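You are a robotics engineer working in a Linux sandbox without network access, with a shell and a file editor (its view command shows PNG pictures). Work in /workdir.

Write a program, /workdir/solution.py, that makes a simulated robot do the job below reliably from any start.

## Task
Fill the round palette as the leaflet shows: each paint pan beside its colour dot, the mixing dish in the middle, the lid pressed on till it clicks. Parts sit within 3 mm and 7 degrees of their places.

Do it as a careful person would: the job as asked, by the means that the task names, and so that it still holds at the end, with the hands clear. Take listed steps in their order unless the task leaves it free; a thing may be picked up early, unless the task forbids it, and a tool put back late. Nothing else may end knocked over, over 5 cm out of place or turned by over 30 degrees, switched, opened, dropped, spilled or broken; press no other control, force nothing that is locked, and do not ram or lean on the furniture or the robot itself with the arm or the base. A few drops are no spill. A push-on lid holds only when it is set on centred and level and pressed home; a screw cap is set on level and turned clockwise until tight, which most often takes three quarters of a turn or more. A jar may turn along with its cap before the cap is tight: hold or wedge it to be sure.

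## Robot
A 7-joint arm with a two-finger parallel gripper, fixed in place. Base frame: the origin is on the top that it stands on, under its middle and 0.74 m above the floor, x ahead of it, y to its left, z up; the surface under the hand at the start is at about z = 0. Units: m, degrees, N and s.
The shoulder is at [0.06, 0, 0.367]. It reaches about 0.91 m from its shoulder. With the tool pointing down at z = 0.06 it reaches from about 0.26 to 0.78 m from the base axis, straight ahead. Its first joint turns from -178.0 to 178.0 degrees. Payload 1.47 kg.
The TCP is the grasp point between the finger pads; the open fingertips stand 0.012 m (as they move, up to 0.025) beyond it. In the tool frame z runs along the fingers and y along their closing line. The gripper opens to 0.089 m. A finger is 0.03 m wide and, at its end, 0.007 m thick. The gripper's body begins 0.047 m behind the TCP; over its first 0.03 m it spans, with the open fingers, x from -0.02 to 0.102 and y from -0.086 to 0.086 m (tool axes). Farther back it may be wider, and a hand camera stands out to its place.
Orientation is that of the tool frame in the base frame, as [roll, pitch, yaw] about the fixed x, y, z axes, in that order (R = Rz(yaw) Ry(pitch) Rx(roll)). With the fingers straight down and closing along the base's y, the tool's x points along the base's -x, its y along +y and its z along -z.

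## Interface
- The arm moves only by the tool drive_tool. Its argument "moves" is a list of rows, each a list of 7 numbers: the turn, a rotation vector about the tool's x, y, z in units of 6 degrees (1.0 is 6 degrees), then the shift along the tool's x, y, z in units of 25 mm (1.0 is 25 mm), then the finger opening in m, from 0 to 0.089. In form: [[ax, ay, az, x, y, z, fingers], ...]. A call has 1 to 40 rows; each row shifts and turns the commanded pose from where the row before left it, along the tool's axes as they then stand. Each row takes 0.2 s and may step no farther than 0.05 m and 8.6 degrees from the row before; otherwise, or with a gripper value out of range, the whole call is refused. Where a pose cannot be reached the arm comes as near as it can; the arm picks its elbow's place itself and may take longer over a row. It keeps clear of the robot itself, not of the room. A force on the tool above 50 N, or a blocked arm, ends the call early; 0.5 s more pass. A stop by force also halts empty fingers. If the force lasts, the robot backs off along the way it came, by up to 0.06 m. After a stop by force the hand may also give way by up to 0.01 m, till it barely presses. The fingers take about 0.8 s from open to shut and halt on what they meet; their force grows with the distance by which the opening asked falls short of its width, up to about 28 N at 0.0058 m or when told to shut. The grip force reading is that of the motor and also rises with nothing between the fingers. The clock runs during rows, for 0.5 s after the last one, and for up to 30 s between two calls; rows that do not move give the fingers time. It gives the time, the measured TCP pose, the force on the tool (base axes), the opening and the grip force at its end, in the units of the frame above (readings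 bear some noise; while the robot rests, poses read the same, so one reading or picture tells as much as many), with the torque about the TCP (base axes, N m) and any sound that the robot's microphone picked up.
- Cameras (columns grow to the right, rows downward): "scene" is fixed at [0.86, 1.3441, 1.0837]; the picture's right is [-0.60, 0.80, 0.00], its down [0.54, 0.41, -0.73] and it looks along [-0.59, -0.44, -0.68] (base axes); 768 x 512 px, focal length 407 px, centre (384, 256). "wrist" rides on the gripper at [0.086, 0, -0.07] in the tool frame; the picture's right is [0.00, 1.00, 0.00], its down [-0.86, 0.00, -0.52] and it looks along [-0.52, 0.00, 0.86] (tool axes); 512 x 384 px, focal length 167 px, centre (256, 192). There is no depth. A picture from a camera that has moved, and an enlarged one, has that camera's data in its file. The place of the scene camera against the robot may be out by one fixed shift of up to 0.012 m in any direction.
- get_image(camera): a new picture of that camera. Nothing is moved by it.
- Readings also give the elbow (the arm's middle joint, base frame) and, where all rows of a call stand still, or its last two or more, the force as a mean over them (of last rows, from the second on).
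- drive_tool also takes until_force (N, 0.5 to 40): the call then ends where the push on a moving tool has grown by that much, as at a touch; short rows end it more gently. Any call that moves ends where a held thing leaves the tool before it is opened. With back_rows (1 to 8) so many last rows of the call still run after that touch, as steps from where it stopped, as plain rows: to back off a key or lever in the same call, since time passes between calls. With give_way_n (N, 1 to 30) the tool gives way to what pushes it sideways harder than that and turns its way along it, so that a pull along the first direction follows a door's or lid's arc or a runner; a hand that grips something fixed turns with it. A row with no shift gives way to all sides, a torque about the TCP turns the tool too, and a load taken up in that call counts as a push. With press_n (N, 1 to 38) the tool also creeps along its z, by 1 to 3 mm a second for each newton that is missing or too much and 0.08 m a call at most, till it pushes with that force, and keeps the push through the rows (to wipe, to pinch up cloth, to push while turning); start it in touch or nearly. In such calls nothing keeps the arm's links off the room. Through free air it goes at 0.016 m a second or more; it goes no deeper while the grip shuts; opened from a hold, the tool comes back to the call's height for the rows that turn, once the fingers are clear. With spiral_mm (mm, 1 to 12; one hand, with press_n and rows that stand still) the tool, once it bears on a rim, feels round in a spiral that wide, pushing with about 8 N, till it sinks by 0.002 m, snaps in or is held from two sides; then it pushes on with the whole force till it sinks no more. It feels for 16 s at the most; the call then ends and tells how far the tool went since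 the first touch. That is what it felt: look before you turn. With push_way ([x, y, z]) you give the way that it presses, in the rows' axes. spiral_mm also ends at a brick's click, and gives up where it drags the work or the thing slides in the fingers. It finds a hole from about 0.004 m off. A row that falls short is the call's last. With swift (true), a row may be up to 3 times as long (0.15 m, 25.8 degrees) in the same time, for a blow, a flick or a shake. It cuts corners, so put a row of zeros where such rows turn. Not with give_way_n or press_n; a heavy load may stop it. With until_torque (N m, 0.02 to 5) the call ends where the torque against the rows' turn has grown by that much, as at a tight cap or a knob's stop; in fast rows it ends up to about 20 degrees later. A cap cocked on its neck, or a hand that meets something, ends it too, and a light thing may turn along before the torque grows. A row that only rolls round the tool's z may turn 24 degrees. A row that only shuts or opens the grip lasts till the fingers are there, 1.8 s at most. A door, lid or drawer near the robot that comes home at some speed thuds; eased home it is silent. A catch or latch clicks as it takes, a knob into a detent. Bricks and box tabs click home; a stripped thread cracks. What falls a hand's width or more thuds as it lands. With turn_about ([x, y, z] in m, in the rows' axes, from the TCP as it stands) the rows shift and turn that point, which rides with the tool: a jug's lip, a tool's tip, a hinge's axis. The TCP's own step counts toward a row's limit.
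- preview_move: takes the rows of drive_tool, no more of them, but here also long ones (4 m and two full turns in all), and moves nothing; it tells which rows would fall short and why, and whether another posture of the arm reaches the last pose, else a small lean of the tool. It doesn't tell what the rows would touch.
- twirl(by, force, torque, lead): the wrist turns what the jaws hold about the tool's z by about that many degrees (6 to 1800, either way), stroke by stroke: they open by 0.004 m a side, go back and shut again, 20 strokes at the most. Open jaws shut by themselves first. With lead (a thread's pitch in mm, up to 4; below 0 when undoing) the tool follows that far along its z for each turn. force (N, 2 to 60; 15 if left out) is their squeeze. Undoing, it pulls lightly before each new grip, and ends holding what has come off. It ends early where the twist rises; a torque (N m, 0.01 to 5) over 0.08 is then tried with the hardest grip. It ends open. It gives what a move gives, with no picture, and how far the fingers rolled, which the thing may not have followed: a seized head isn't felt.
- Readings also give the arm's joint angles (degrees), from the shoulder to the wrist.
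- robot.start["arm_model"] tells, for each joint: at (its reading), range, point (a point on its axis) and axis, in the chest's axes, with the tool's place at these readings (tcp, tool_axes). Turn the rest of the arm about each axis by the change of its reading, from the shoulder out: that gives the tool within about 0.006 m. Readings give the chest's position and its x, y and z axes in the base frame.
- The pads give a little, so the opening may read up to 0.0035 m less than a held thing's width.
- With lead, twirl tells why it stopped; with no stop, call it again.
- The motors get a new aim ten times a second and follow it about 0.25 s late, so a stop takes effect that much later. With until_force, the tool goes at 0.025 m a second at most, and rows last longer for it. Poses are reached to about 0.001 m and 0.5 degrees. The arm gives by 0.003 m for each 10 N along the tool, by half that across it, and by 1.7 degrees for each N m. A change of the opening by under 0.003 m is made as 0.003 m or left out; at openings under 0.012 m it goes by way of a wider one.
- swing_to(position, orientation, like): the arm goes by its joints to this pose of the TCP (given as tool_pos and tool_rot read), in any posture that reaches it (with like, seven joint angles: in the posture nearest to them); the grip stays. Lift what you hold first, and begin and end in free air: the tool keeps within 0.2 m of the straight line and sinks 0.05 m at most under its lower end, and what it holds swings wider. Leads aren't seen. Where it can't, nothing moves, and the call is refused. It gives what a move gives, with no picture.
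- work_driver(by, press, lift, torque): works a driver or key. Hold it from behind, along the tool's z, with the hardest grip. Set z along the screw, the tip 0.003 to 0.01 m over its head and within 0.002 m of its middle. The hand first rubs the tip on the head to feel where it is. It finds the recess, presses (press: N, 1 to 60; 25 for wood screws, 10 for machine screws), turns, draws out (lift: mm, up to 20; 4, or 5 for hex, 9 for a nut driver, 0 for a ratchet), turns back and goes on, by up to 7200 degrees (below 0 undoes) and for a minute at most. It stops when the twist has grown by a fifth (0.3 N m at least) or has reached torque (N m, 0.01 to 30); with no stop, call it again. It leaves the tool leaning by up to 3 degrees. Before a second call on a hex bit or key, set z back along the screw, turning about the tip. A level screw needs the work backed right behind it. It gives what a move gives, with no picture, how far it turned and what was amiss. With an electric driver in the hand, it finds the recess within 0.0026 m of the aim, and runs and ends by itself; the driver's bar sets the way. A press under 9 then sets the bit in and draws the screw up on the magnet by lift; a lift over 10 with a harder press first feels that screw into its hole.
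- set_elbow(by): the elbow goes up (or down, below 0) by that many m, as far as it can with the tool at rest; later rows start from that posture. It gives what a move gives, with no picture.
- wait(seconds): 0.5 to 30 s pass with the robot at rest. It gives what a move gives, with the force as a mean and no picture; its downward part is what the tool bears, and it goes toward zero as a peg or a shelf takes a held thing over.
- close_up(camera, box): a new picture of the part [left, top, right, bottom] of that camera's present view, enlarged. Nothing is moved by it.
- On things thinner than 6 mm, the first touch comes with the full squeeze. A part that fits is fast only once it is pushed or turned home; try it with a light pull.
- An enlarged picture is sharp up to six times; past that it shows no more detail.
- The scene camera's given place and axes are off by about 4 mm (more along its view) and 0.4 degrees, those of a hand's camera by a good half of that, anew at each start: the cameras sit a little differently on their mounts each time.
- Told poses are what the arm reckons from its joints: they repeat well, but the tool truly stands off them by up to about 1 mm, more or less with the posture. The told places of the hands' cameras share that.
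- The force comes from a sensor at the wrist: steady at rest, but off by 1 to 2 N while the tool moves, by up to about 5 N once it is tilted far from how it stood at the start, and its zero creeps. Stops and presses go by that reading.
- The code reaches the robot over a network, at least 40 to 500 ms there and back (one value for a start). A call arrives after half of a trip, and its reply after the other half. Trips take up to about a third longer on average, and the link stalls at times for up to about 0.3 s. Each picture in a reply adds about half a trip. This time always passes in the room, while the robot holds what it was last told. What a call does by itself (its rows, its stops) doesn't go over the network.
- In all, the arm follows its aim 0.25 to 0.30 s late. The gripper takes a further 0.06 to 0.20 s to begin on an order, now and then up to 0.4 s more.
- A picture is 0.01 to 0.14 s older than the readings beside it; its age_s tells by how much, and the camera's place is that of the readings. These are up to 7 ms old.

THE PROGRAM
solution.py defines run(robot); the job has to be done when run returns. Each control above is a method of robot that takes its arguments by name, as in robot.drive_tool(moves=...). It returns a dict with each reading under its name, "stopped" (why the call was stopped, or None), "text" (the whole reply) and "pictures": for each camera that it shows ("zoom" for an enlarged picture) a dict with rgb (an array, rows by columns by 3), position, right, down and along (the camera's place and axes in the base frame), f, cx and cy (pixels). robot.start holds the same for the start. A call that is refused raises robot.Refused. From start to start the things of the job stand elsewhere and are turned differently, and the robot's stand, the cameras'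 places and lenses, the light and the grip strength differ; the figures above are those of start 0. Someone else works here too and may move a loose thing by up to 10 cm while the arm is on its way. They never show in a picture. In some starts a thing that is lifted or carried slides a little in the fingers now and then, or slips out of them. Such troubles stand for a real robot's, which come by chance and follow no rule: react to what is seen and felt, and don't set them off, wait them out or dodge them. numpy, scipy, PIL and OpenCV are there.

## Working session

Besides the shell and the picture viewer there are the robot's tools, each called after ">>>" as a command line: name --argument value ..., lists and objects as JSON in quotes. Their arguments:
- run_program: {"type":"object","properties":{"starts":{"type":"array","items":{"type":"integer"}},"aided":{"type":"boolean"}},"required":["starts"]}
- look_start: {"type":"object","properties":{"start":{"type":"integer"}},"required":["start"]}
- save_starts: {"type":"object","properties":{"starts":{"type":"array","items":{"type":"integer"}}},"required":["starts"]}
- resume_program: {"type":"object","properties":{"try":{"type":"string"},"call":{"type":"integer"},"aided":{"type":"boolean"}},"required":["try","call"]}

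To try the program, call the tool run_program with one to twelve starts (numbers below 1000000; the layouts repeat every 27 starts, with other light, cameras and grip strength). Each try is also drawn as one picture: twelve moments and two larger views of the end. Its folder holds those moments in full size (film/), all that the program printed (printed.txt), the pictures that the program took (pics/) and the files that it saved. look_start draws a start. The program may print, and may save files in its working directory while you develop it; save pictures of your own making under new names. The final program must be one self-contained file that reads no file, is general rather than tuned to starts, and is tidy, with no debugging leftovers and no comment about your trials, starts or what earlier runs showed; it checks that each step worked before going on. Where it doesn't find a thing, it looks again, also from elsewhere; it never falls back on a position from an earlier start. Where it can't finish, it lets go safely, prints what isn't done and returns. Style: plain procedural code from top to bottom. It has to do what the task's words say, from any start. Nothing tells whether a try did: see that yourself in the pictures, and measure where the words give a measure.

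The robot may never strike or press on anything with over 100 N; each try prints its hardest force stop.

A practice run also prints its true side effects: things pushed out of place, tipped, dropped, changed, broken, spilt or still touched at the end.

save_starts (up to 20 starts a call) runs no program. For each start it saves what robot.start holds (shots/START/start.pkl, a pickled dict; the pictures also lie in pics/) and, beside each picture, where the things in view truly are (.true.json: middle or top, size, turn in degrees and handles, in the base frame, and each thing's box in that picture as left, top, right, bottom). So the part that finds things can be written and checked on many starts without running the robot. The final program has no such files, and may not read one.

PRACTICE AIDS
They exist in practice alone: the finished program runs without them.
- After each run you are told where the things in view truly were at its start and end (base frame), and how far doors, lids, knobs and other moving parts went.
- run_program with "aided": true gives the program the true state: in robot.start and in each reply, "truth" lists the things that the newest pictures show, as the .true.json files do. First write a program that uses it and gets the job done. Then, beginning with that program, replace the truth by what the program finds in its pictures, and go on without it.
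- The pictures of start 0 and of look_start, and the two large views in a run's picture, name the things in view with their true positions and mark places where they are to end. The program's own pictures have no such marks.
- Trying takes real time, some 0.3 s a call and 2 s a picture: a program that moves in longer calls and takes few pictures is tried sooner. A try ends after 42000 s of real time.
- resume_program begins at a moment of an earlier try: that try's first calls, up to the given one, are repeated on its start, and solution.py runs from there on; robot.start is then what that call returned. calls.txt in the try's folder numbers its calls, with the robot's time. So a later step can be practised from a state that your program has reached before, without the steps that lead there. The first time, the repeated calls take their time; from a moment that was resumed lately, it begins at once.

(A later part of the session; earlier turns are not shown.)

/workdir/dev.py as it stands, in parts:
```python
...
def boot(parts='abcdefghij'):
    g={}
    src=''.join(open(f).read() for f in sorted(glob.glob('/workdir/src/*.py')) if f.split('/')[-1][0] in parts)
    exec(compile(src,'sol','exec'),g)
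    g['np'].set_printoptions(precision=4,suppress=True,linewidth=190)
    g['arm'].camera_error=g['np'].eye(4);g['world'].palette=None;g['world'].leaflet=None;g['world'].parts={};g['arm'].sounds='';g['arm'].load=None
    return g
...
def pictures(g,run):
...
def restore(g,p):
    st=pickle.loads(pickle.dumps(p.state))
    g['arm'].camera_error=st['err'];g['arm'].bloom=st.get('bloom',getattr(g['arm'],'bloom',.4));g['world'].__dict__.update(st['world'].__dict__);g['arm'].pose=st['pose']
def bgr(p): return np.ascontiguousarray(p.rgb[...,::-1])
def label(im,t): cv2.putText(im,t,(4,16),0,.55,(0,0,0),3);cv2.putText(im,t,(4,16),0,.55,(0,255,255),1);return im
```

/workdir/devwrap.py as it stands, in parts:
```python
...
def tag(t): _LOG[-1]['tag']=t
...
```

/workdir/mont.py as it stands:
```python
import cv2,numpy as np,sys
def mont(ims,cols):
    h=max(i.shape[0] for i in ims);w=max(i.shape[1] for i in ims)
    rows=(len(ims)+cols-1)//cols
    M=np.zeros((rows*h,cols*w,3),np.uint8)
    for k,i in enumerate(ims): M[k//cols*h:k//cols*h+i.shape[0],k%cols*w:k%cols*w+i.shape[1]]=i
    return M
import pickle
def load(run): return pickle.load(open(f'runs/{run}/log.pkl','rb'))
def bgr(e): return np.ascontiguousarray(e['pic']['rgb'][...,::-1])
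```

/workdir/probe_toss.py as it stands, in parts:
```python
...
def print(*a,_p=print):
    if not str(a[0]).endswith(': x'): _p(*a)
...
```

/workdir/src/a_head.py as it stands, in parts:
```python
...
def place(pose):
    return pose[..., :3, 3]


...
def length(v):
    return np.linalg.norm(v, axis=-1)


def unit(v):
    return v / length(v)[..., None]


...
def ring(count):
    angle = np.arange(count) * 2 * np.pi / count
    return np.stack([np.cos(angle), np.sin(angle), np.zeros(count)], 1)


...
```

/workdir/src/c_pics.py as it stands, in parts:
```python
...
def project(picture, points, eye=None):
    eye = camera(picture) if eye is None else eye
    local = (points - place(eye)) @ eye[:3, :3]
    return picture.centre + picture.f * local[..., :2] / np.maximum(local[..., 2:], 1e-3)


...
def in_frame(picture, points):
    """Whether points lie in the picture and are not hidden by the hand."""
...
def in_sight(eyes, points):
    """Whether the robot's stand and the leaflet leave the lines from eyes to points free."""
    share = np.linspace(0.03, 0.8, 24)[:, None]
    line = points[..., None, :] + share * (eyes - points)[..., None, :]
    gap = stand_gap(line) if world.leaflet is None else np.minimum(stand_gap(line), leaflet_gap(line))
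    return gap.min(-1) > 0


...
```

>>> run_program --starts '[28,30,34,41]' --aided true

```text
start 28: the program ran to its end; ended at 2163 s after 1083 calls; force stops 0; side effects: none; picture: runs/018_start28/film.png
truly, at the start (base frame, m): yellow paint pan middle [0.538, -0.189, 0.018], turned 54.0 degrees; orange paint pan middle [0.117, -0.201, 0.018], turned -7.0 degrees; red paint pan middle [0.62, -0.277, 0.018], turned -102.0 degrees; pink paint pan middle [0.649, -0.135, 0.018], turned -41.0 degrees; purple paint pan middle [0.283, -0.147, 0.018], turned -89.0 degrees; blue paint pan middle [0.485, -0.34, 0.018], turned -55.0 degrees; teal paint pan middle [0.513, 0.01, 0.009], turned -178.0 degrees; green paint pan middle [0.04, -0.188, 0.018], turned 160.0 degrees; gold paint pan middle [0.51, -0.268, 0.018], turned 68.0 degrees; brown paint pan middle [0.699, -0.281, 0.018], turned -148.0 degrees; grey paint pan middle [-0.025, -0.188, 0.018], turned 172.0 degrees; black paint pan middle [0.575, -0.363, 0.018], turned -165.0 degrees; mixing dish middle [0.692, -0.363, 0.02], turned 157.0 degrees; clear palette lid middle [0.075, -0.343, 0.033], turned 180.0 degrees; leaflet middle [0.304, -0.584, 0.133], turned -179.0 degrees; round palette middle [0.33, -0.298, 0.018], turned -180.0 degrees
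truly, at the end (base frame, m): yellow paint pan middle [0.329, -0.358, 0.029], turned 180.0 degrees; orange paint pan middle [0.301, -0.349, 0.029], turned 150.0 degrees; red paint pan middle [0.279, -0.328, 0.029], turned 120.0 degrees; pink paint pan middle [0.27, -0.298, 0.029], turned 90.0 degrees; purple paint pan middle [0.278, -0.268, 0.029], turned 60.0 degrees; blue paint pan middle [0.3, -0.247, 0.029], turned 30.0 degrees; teal paint pan middle [0.329, -0.239, 0.029], turned 0.0 degrees; green paint pan middle [0.08, -0.171, 0.022], turned 160.0 degrees; gold paint pan middle [0.381, -0.269, 0.029], turned -60.0 degrees; brown paint pan middle [0.388, -0.298, 0.029], turned -90.0 degrees; grey paint pan middle [0.29, -0.14, 0.027], turned 108.0 degrees; black paint pan middle [0.36, -0.349, 0.029], turned -150.0 degrees; mixing dish middle [0.692, -0.363, 0.02], turned 157.0 degrees; clear palette lid middle [0.075, -0.343, 0.033], turned 180.0 degrees; leaflet middle [0.304, -0.584, 0.133], turned -179.0 degrees; round palette middle [0.33, -0.298, 0.018], turned 180.0 degrees
truly, parts that move: window handle turns from 0 (shut) to 90 (open) degrees: 0 at the start, 0 to 0 on the way, 0 at the end
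green: it is nowhere to be seen
grey: it is nowhere to be seen
Traceback (most recent call last):
  File "solution.py", line 1878, in run
    try: _run(_Proxy(robot))
         ~~~~^^^^^^^^^^^^^^^
  File "solution.py", line 1763, in run
    closed = fill(PAINTS) and fill([*PAINTS, "dish"]) and close_lid()
             ~~~~^^^^^^^^
  File "solution.py", line 1710, in fill
    bring_home(part)
    ~~~~~~~~~~^^^^^^
  File "solution.py", line 1662, in bring_home
    if part.pose is None and not find(part):
                                 ~~~~^^^^^^
  File "solution.py", line 1630, in find
    return search([part], spot)
  File "solution.py", line 1856, in _w
    try: r=f(*a,**k)
           ~^^^^^^^^
  File "solution.py", line 1805, in search
    if _n[0]>2: raise RuntimeError('stop')
                ^^^^^^^^^^^^^^^^^^^^^^^^^^
RuntimeError: stop

calls 1084 pics 317 robot time 2162.6 real 1430

start 30: the program ran to its end; ended at 2170 s after 1334 calls; force stops 0; side effects: none; picture: runs/018_start30/film.png
truly, at the start (base frame, m): yellow paint pan middle [0.366, 0.054, 0.018], turned -178.0 degrees; red paint pan middle [0.445, 0.077, 0.018], turned 18.0 degrees; pink paint pan middle [0.531, 0.228, 0.014], turned -31.0 degrees; purple paint pan middle [0.124, -0.161, 0.018], turned 150.0 degrees; blue paint pan middle [0.544, -0.072, 0.018], turned -56.0 degrees; teal paint pan middle [0.391, 0.168, 0.018], turned -150.0 degrees; green paint pan middle [0.02, -0.246, 0.018], turned -155.0 degrees; gold paint pan middle [0.408, -0.014, 0.018], turned -180.0 degrees; brown paint pan middle [0.581, 0.13, 0.018], turned 109.0 degrees; grey paint pan middle [-0.026, -0.292, 0.018], turned -143.0 degrees; black paint pan middle [0.522, 0.008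, 0.018], turned -120.0 degrees; mixing dish middle [0.639, -0.028, 0.018], turned -91.0 degrees; clear palette lid middle [0.154, -0.331, 0.033], turned -135.0 degrees; leaflet middle [0.497, -0.313, 0.133], turned -135.0 degrees; round palette middle [0.303, -0.119, 0.018], turned -135.0 degrees; palette board middle [0.303, -0.119, 0.005], turned -135.0 degrees
truly, at the end (base frame, m): yellow paint pan middle [0.345, -0.16, 0.029], turned -135.0 degrees; orange paint pan middle [0.235, -0.229, 0.022], turned 159.0 degrees; red paint pan middle [0.288, -0.176, 0.029], turned 165.0 degrees; pink paint pan middle [0.26, -0.16, 0.029], turned 135.0 degrees; purple paint pan middle [0.461, 0.08, 0.022], turned 94.0 degrees; blue paint pan middle [0.246, -0.103, 0.029], turned 75.0 degrees; teal paint pan middle [0.261, -0.078, 0.029], turned 45.0 degrees; green paint pan middle [0.287, -0.062, 0.029], turned 15.0 degrees; gold paint pan middle [0.432, -0.055, 0.022], turned -101.0 degrees; brown paint pan middle [0.581, 0.13, 0.018], turned 109.0 degrees; grey paint pan middle [-0.026, -0.292, 0.018], turned -143.0 degrees; black paint pan middle [0.522, 0.008, 0.018], turned -120.0 degrees; mixing dish middle [0.639, -0.028, 0.017], turned -91.0 degrees; clear palette lid middle [0.154, -0.331, 0.033], turned -135.0 degrees
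truly, parts that move: window handle turns from 0 (shut) to 90 (open) degrees: 0 at the start, 0 to 0 on the way, 0 at the end
orange: it is nowhere to be seen
red: it has slipped out of the fingers
purple: it is not where it was
purple: it is nowhere to be seen
green: the arm would fall short
Traceback (most recent call last):
  File "solution.py", line 1878, in run
    try: _run(_Proxy(robot))
         ~~~~^^^^^^^^^^^^^^^
  File "solution.py", line 1763, in run
    closed = fill(PAINTS) and fill([*PAINTS, "dish"]) and close_lid()
             ~~~~^^^^^^^^
  File "solution.py", line 1710, in fill
    bring_home(part)
    ~~~~~~~~~~^^^^^^
  File "solution.py", line 1662, in bring_home
    if part.pose is None and not find(part):
                                 ~~~~^^^^^^
  File "solution.py", line 1630, in find
    return search([part], spot)
  File "solution.py", line 1856, in _w
    try: r=f(*a,**k)
           ~^^^^^^^^
  File "solution.py", line 1805, in search
    if _n[0]>2: raise RuntimeError('stop')
                ^^^^^^^^^^^^^^^^^^^^^^^^^^
RuntimeError: stop

calls 1335 pics 371 robot time 2169.4 real 1585

start 34: the program ran to its end; ended at 2574 s after 1522 calls; force stops 0; side effects: none; picture: runs/018_start34/film.png
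truly, at the start (base frame, m): yellow paint pan middle [0.487, 0.213, 0.018], turned -123.0 degrees; orange paint pan middle [0.207, -0.059, 0.018], turned -155.0 degrees; red paint pan middle [0.626, 0.201, 0.018], turned 36.0 degrees; pink paint pan middle [0.577, 0.39, 0.018], turned -149.0 degrees; purple paint pan middle [0.255, 0.076, 0.015], turned -175.0 degrees; blue paint pan middle [0.672, 0.074, 0.018], turned 44.0 degrees; teal paint pan middle [0.518, 0.337, 0.016], turned 128.0 degrees; green paint pan middle [0.161, -0.105, 0.018], turned -155.0 degrees; gold paint pan middle [0.54, 0.181, 0.018], turned 40.0 degrees; brown paint pan middle [0.691, 0.327, 0.018], turned 166.0 degrees; grey paint pan middle [0.115, -0.151, 0.018], turned -143.0 degrees; black paint pan middle [0.663, 0.15, 0.018], turned -120.0 degrees; mixing dish middle [0.713, 0.23, 0.02], turned 117.0 degrees; clear palette lid middle [0.296, -0.19, 0.033], turned -135.0 degrees; round palette middle [0.444, 0.023, 0.018], turned -135.0 degrees; palette board middle [0.444, 0.023, 0.005], turned -135.0 degrees
truly, at the end (base frame, m): yellow paint pan middle [0.486, -0.019, 0.029], turned -135.0 degrees; orange paint pan middle [0.459, -0.035, 0.029], turned -165.0 degrees; red paint pan middle [0.43, -0.035, 0.029], turned 165.0 degrees; pink paint pan middle [0.402, -0.019, 0.029], turned 135.0 degrees; purple paint pan middle [0.489, 0.243, 0.022], turned 125.0 degrees; blue paint pan middle [0.387, 0.037, 0.029], turned 75.0 degrees; teal paint pan middle [0.402, 0.065, 0.029], turned 45.0 degrees; green paint pan middle [0.429, 0.08, 0.029], turned 15.0 degrees; gold paint pan middle [0.46, 0.08, 0.029], turned -15.0 degrees; brown paint pan middle [0.485, 0.064, 0.029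], turned -45.0 degrees; grey paint pan middle [0.501, 0.037, 0.029], turned -75.0 degrees; black paint pan middle [0.574, -0.02, 0.018], turned -104.0 degrees; mixing dish middle [0.713, 0.23, 0.02], turned 117.0 degrees; clear palette lid middle [0.286, -0.246, 0.033], turned -136.0 degrees; leaflet middle [0.633, -0.19, 0.133], turned -133.0 degrees; round palette middle [0.444, 0.023, 0.018], turned -135.0 degrees
truly, parts that move: window handle turns from 0 (shut) to 90 (open) degrees: 0 at the start, 0 to 0 on the way, 0 at the end
purple: it is nowhere to be seen
grey: the fingers meet something
grey: the fingers meet something
grey: the fingers meet something
grey: the fingers meet something
grey: the fingers meet something
black: there is no way to take it
purple: it is not where it was
purple: it is nowhere to be seen
black: it is not where it was
black: it is not where it was
Traceback (most recent call last):
  File "solution.py", line 1878, in run
    try: _run(_Proxy(robot))
         ~~~~^^^^^^^^^^^^^^^
  File "solution.py", line 1763, in run
    closed = fill(PAINTS) and fill([*PAINTS, "dish"]) and close_lid()
             ~~~~^^^^^^^^
  File "solution.py", line 1710, in fill
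    bring_home(part)
    ~~~~~~~~~~^^^^^^
  File "solution.py", line 1662, in bring_home
    if part.pose is None and not find(part):
                                 ~~~~^^^^^^
  File "solution.py", line 1630, in find
    return search([part], spot)
  File "solution.py", line 1856, in _w
    try: r=f(*a,**k)
           ~^^^^^^^^
  File "solution.py", line 1805, in search
    if _n[0]>2: raise RuntimeError('stop')
                ^^^^^^^^^^^^^^^^^^^^^^^^^^
RuntimeError: stop

calls 1523 pics 468 robot time 2573.4 real 1780

start 41: the program ran to its end; ended at 2028 s after 1241 calls; force stops 0; side effects: none; picture: runs/018_start41/film.png
truly, at the start (base frame, m): yellow paint pan middle [0.512, 0.212, 0.018], turned -150.0 degrees; orange paint pan middle [0.207, -0.059, 0.018], turned -155.0 degrees; red paint pan middle [0.603, 0.21, 0.018], turned -130.0 degrees; pink paint pan middle [0.62, 0.428, 0.013], turned 180.0 degrees; purple paint pan middle [0.246, 0.035, 0.018], turned -120.0 degrees; blue paint pan middle [0.607, 0.126, 0.018], turned -99.0 degrees; teal paint pan middle [0.548, 0.305, 0.018], turned -96.0 degrees; green paint pan middle [0.161, -0.105, 0.018], turned -155.0 degrees; gold paint pan middle [0.547, 0.153, 0.018], turned -130.0 degrees; brown paint pan middle [0.692, 0.294, 0.018], turned -143.0 degrees; grey paint pan middle [0.115, -0.151, 0.018], turned -143.0 degrees; black paint pan middle [0.7, 0.127, 0.018], turned -55.0 degrees; mixing dish middle [0.74, 0.217, 0.02], turned -35.0 degrees; clear palette lid middle [0.296, -0.19, 0.033], turned -135.0 degrees; round palette middle [0.444, 0.023, 0.018], turned -135.0 degrees; leaflet middle [0.66, -0.16, 0.133], turned -136.0 degrees
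truly, at the end (base frame, m): yellow paint pan middle [0.487, -0.019, 0.029], turned -136.0 degrees; orange paint pan middle [0.459, -0.034, 0.029], turned -165.0 degrees; red paint pan middle [0.43, -0.034, 0.029], turned 165.0 degrees; pink paint pan middle [0.46, 0.221, 0.018], turned -149.0 degrees; purple paint pan middle [0.44, -0.139, 0.018], turned 91.0 degrees; blue paint pan middle [0.62, 0.021, 0.018], turned 60.0 degrees; teal paint pan middle [0.5, 0.16, 0.018], turned 60.0 degrees; green paint pan middle [0.64, 0.28, 0.018], turned 30.0 degrees; gold paint pan middle [0.559, 0.26, 0.018], turned 30.0 degrees; brown paint pan middle [0.56, 0.16, 0.018], turned -30.0 degrees; grey paint pan middle [0.455, 0.005, 0.035], turned 143.0 degrees; black paint pan middle [0.7, 0.127, 0.018], turned -55.0 degrees; mixing dish middle [0.682, 0.23, 0.02], turned -22.0 degrees; clear palette lid middle [0.296, -0.19, 0.033], turned -135.0 degrees; round palette middle [0.445, 0.023, 0.018], turned -135.0 degrees; palette board middle [0.444, 0.023, 0.005], turned -135.0 degrees
truly, parts that move: window handle turns from 0 (shut) to 90 (open) degrees: 0 at the start, 0 to 0 on the way, 0 at the end
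grey: there is no way to take it
black: there is no way to take it
grey: there is no way to take it
black: there is no way to take it
grey: there is no way to take it
black: there is no way to take it
Not done: the lid is not pressed on; not in place: pink, purple, blue, teal, green, gold, brown, grey, black, dish, lid.
calls 1242 pics 346 robot time 2027.6 real 1631
```

```bash
cd /workdir; for s in 28 30; do echo == $s; grep -E "DROP|find_overturned|TROUBLE|plan_fetch.*(tilt (9|1[0-9][0-9]|8|7|6)[0-9]*>|NONE)|search|!!" runs/018_start$s/notes.txt | cut -c1-150; done
```

```text
== 28
  53   91.2 search True calls 31
 145  279.4 DROP pink [0.615, -0.238, 0.018] tilt 0 z [0.009, 0.026] from palette 292
 145  279.4 deliver TROUBLE x
 152  292.4 search True calls 1
 264  503.7 DROP green [0.08, -0.171, 0.022] tilt 90 z [0.0, 0.045] from palette 280
 264  503.7 deliver TROUBLE x
 294  560.7 find_overturned green 0 calls 19 
 521 1023.2 search False calls 227
 583 1142.8 DROP grey [0.29, -0.14, 0.027] tilt 90 z [0.009, 0.045] from palette 163
 583 1142.8 deliver TROUBLE x
 613 1230.4 find_overturned grey 0 calls 20 
 805 1605.2 search False calls 192
 858 1700.2 find_overturned green 0 calls 16 
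== 30
  46   65.6 search True calls 24
  82  118.8 DROP orange [0.235, -0.229, 0.022] tilt 90 z [0.0, 0.045] from palette 130
  82  118.8 deliver TROUBLE x
 110  169.2 find_overturned orange 0 calls 17 
 364  560.5 search False calls 254
 382  587.9 DROP red [0.508, -0.134, 0.018] tilt 180 z [0.009, 0.026] from palette 205
 382  587.9 deliver TROUBLE x
 407  629.3 find_overturned red 3 calls 6 err [0.7 0.8 0.1] tilt 174.5/180 yaw -0.6
 408  631.0 search True calls 1
 408  631.0 plan_fetch red at [ 0.508 -0.133  0.01 ] pitch -30 tilt 175>90 cost 2.0 fits False along False skew False
 442  699.6 find_overturned red 3 calls 8 err [0.2 0.3 1.3] tilt 91.1/90 yaw -2.7
 443  701.3 search True calls 1
 443  701.3 plan_fetch red at [0.469 0.077 0.023] pitch -14 tilt 91>25 cost 1.0 fits False along False skew False
 454  724.2 !! carry<carry stopped in row 1: the held thing left the tool; the commanded pose is now the measured one None
 454  724.7 lower TROUBLE it has slipped out of the fingers
 454  724.7 deliver TROUBLE it has slipped out of the fingers
 464  739.5 search True calls 1
 503  795.9 DROP pink [0.528, 0.19, 0.018] tilt 0 z [0.009, 0.026] from palette 382
 503  795.9 deliver TROUBLE x
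 509  805.3 search True calls 1
 553  869.8 DROP purple [0.338, -0.046, 0.035] tilt 180 z [0.026, 0.043] from palette 82
 553  869.8 deliver TROUBLE x
 573  901.0 find_overturned purple 2 calls 8 err [ 0.9  0.3 -1.9] tilt 179.0/180 yaw -1.1
 574  903.2 search True calls 1
 574  903.2 plan_fetch purple at [ 0.339 -0.046  0.025] pitch -22 tilt 179>102 cost 1.5 fits False along False skew False
 580  919.2 come_to TROUBLE it is not where it was
 625 1006.7 find_overturned purple 2 calls 35 err [ 1.1  1.  -2. ] tilt 178.6/180 yaw -1.0
 626 1008.6 search True calls 1
 626 1008.6 plan_fetch purple at [ 0.339 -0.045  0.025] pitch -45 tilt 179>90 cost 2.3 fits False along False skew False
 667 1099.2 find_overturned purple 0 calls 17 
 878 1429.7 search False calls 211
 917 1487.7 DROP teal [0.418, 0.141, 0.022] tilt 90 z [0.0, 0.045] from palette 285
 917 1487.7 deliver TROUBLE x
 952 1547.1 find_overturned teal 3 calls 25 err [0.6 0.  1.3] tilt 88.6/90 yaw -6.2
 953 1548.6 search True calls 1
 953 1548.6 plan_fetch teal at [0.427 0.144 0.024] pitch -15 tilt 89>25 cost 0.9 fits False along False skew False
 976 1588.8 search True calls 1
1005 1635.9 take TROUBLE the arm would fall short
1064 1741.3 DROP gold [0.432, -0.055, 0.022] tilt 90 z [0.0, 0.045] from palette 145
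1064 1741.3 deliver TROUBLE x
1096 1797.8 find_overturned gold 0 calls 19 
```

```bash
cd /workdir && for s in 34 41; do echo == $s; grep -E "DROP|find_overturned|TROUBLE|plan_fetch.*(tilt (9|1[0-9][0-9]|8|7|6)[0-9]*>|NONE)|search|!!" runs/018_start$s/notes.txt | cut -c1-150 | head -60; done
```

```text
== 34
  47   73.2 search True calls 27
  64  103.0 DROP yellow [0.508, 0.164, 0.018] tilt 0 z [0.009, 0.026] from palette 156
  64  103.0 deliver TROUBLE x
  72  116.1 search True calls 1
 108  174.1 DROP orange [0.329, -0.039, 0.018] tilt 0 z [0.009, 0.026] from palette 129
 108  174.1 deliver TROUBLE x
 114  185.6 search True calls 1
 149  243.4 DROP red [0.504, 0.017, 0.034] tilt 15 z [0.019, 0.049] from palette 61
 149  243.4 deliver TROUBLE x
 156  256.3 search True calls 1
 208  341.8 DROP pink [0.464, 0.175, 0.018] tilt 0 z [0.009, 0.026] from palette 154
 208  341.8 deliver TROUBLE x
 215  355.6 search True calls 1
 261  432.7 DROP purple [0.238, -0.012, 0.018] tilt 180 z [0.009, 0.026] from palette 208
 261  432.7 deliver TROUBLE x
 278  465.6 find_overturned purple 3 calls 8 err [-0.5 -0.2  0.6] tilt 179.6/180 yaw 0.0
 279  467.7 search True calls 1
 279  467.7 plan_fetch purple at [ 0.238 -0.012  0.01 ] pitch -37 tilt 180>90 cost 2.2 fits False along True skew False
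 324  569.1 find_overturned purple 0 calls 18 
 519  903.5 search False calls 195
 538  937.1 DROP blue [0.587, 0.065, 0.018] tilt 0 z [0.009, 0.026] from palette 151
 538  937.1 deliver TROUBLE x
 547  952.4 search True calls 1
 704 1229.1 take TROUBLE the fingers meet something
 712 1240.9 take TROUBLE the fingers meet something
 721 1258.2 take TROUBLE the fingers meet something
 730 1271.2 take TROUBLE the fingers meet something
 738 1285.5 take TROUBLE the fingers meet something
 775 1345.4 DROP black [0.574, -0.02, 0.018] tilt 180 z [0.009, 0.026] from palette 137
 775 1345.4 deliver TROUBLE x
 794 1381.7 find_overturned black 3 calls 8 err [-1.2 -0.9  0.3] tilt 179.3/180 yaw 0.2
 795 1384.0 search True calls 1
 795 1384.0 plan_fetch black at [ 0.573 -0.021  0.01 ] NONE
 815 1419.4 plan_fetch black at [ 0.573 -0.021  0.01 ] NONE
 835 1457.1 plan_fetch black at [ 0.573 -0.021  0.01 ] NONE
 880 1528.8 find_overturned purple 3 calls 12 err [-0.2 -2.3  2.2] tilt 89.6/90 yaw 0.9
 881 1530.8 search True calls 1
 881 1530.8 plan_fetch purple at [0.496 0.245 0.024] pitch -14 tilt 90>25 cost 1.0 fits False along False skew False
 885 1537.2 come_to TROUBLE it is not where it was
 912 1586.3 find_overturned purple 0 calls 19 
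1102 1901.8 search False calls 190
1163 1997.5 find_overturned black 0 calls 27 
1265 2160.1 search True calls 102
1319 2237.8 find_overturned black 0 calls 38 
== 41
  53   76.9 search True calls 32
 109  162.7 DROP red [0.6, -0.043, 0.018] tilt 0 z [0.009, 0.026] from palette 168
 109  162.7 deliver TROUBLE x
 117  176.5 search True calls 1
 158  241.0 DROP pink [0.537, 0.244, 0.022] tilt 90 z [0.0, 0.045] from palette 239
 158  241.0 deliver TROUBLE x
 195  306.7 find_overturned pink 3 calls 28 err [1.6 0.4 1.2] tilt 92.0/90 yaw 7.0
 196  308.8 search True calls 1
 196  308.8 plan_fetch pink at [0.531 0.241 0.023] pitch -0 tilt 92>38 cost 1.1 fits False along False skew False
 216  348.1 search True calls 1
 315  511.3 DROP teal [0.585, 0.187, 0.018] tilt 0 z [0.009, 0.026] from palette 217
 315  511.3 deliver TROUBLE x
 324  524.6 search True calls 1
 448  722.5 DROP grey [0.455, 0.005, 0.035] tilt 180 z [0.026, 0.043] from palette 20
 448  722.5 deliver TROUBLE x
 465  754.2 find_overturned grey 2 calls 6 err [ 0.2 -0.1  0.4] tilt 175.0/180 yaw 0.5
 466  756.6 search True calls 1
 466  756.6 plan_fetch grey at [0.455 0.006 0.027] NONE
 470  761.5 plan_fetch yellow at [ 0.486 -0.02   0.037] NONE
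 474  767.0 plan_fetch orange at [ 0.459 -0.036  0.037] NONE
 478  772.4 plan_fetch red at [ 0.429 -0.035  0.037] NONE
 499  810.5 plan_fetch grey at [0.455 0.006 0.027] NONE
 499  810.5 plan_fetch yellow at [ 0.486 -0.02   0.037] NONE
 499  810.5 plan_fetch orange at [ 0.459 -0.036  0.037] NONE
 499  810.5 plan_fetch red at [ 0.429 -0.035  0.037] NONE
 520  849.4 plan_fetch grey at [0.455 0.006 0.027] NONE
 520  849.4 plan_fetch yellow at [ 0.486 -0.02   0.037] NONE
 520  849.4 plan_fetch orange at [ 0.459 -0.036  0.037] NONE
 520  849.4 plan_fetch red at [ 0.429 -0.035  0.037] NONE
 540  883.9 plan_fetch grey at [0.455 0.006 0.027] NONE
 540  883.9 plan_fetch yellow at [ 0.486 -0.02   0.037] NONE
 540  883.9 plan_fetch orange at [ 0.459 -0.036  0.037] NONE
 540  883.9 plan_fetch red at [ 0.429 -0.035  0.037] NONE
 560  918.0 plan_fetch grey at [0.455 0.006 0.027] NONE
 560  918.0 plan_fetch yellow at [ 0.486 -0.02   0.037] NONE
 560  918.0 plan_fetch orange at [ 0.459 -0.036  0.037] NONE
 560  918.0 plan_fetch red at [ 0.429 -0.035  0.037] NONE
 580  954.6 plan_fetch grey at [0.455 0.006 0.027] NONE
 580  954.6 plan_fetch yellow at [ 0.486 -0.02   0.037] NONE
 580  954.6 plan_fetch orange at [ 0.459 -0.036  0.037] NONE
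 580  954.6 plan_fetch red at [ 0.429 -0.035  0.037] NONE
 602  995.5 plan_fetch grey at [0.455 0.006 0.027] NONE
 602  995.5 plan_fetch yellow at [ 0.486 -0.02   0.037] NONE
 602  995.5 plan_fetch orange at [ 0.459 -0.036  0.037] NONE
 602  995.5 plan_fetch red at [ 0.429 -0.035  0.037] NONE
 622 1034.2 plan_fetch grey at [0.455 0.006 0.027] NONE
 622 1034.2 plan_fetch yellow at [ 0.486 -0.02   0.037] NONE
 622 1034.2 plan_fetch orange at [ 0.459 -0.036  0.037] NONE
 622 1034.2 plan_fetch red at [ 0.429 -0.035  0.037] NONE
 622 1034.2 plan_fetch black at [0.701 0.127 0.027] NONE
 626 1040.5 plan_fetch black at [0.701 0.127 0.027] NONE
 626 1040.5 plan_fetch grey at [0.455 0.006 0.027] NONE
 643 1064.1 DROP dish [0.721, 0.205, 0.02] tilt 0 z [0.009, 0.031] from palette 332
 643 1064.1 deliver TROUBLE x
 643 1064.1 make_room TROUBLE x
 644 1066.3 plan_fetch black at [0.701 0.127 0.027] NONE
 644 1066.3 plan_fetch black at [0.701 0.127 0.027] NONE
 644 1066.3 plan_fetch grey at [0.455 0.006 0.027] NONE
 790 1283.5 plan_fetch grey at [0.455 0.006 0.027] NONE
 790 1283.5 plan_fetch yellow at [ 0.486 -0.02   0.039] NONE
```

```bash
cd /workdir && cat > t_over.py <<'E'
from dev import *
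g=boot();globals().update(g)
def lying_pans(run):
    "pictures that show a pan on its side or end: (picture, name, truth)"
    for p in pictures(g,run):
        restore(g,p)
        for n,t in p.T.items():
            c=np.array(t['centre'])
            if 'pan' in n and 60<t['tilt']<130 and p.state['load']!=n.split()[0] and length(c-place(p.told))<.33 and in_frame(p,c+ring(8)*.02).all() and in_sight(place(p.told),c) and unit(place(p.told)-c)[2]<.8 and p.tag.split('<')[-1] in('find_overturned','study','come_to'): yield p,n.split()[0],t
if __name__=='__main__':
    keep=[];ims=[]
    for run in sys.argv[1:]:
        for p,n,t in lying_pans(run):
            keep.append((run,p,n,t))
            u,v=project(p,np.array(t['centre']));r=.035*p.f/length(place(p.told)-t['centre'])
            im=cv2.resize(cv2.getRectSubPix(bgr(p),(int(2*r),int(2*r)),(u,v)),(180,180),interpolation=cv2.INTER_CUBIC)
            ims.append(label(im,f"{len(ims)} {run[-2:]} {n} {np.degrees(np.arccos(unit(place(p.told)-t['centre'])[2])):.0f}"))
    pickle.dump((keep,ims),open('side.pkl','wb'));print(len(keep))
    cv2.imwrite('m1.png',mont(ims[:60],10))
E
python3 t_over.py 018_start28 018_start30 018_start34 018_start41
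```

```text
114
```

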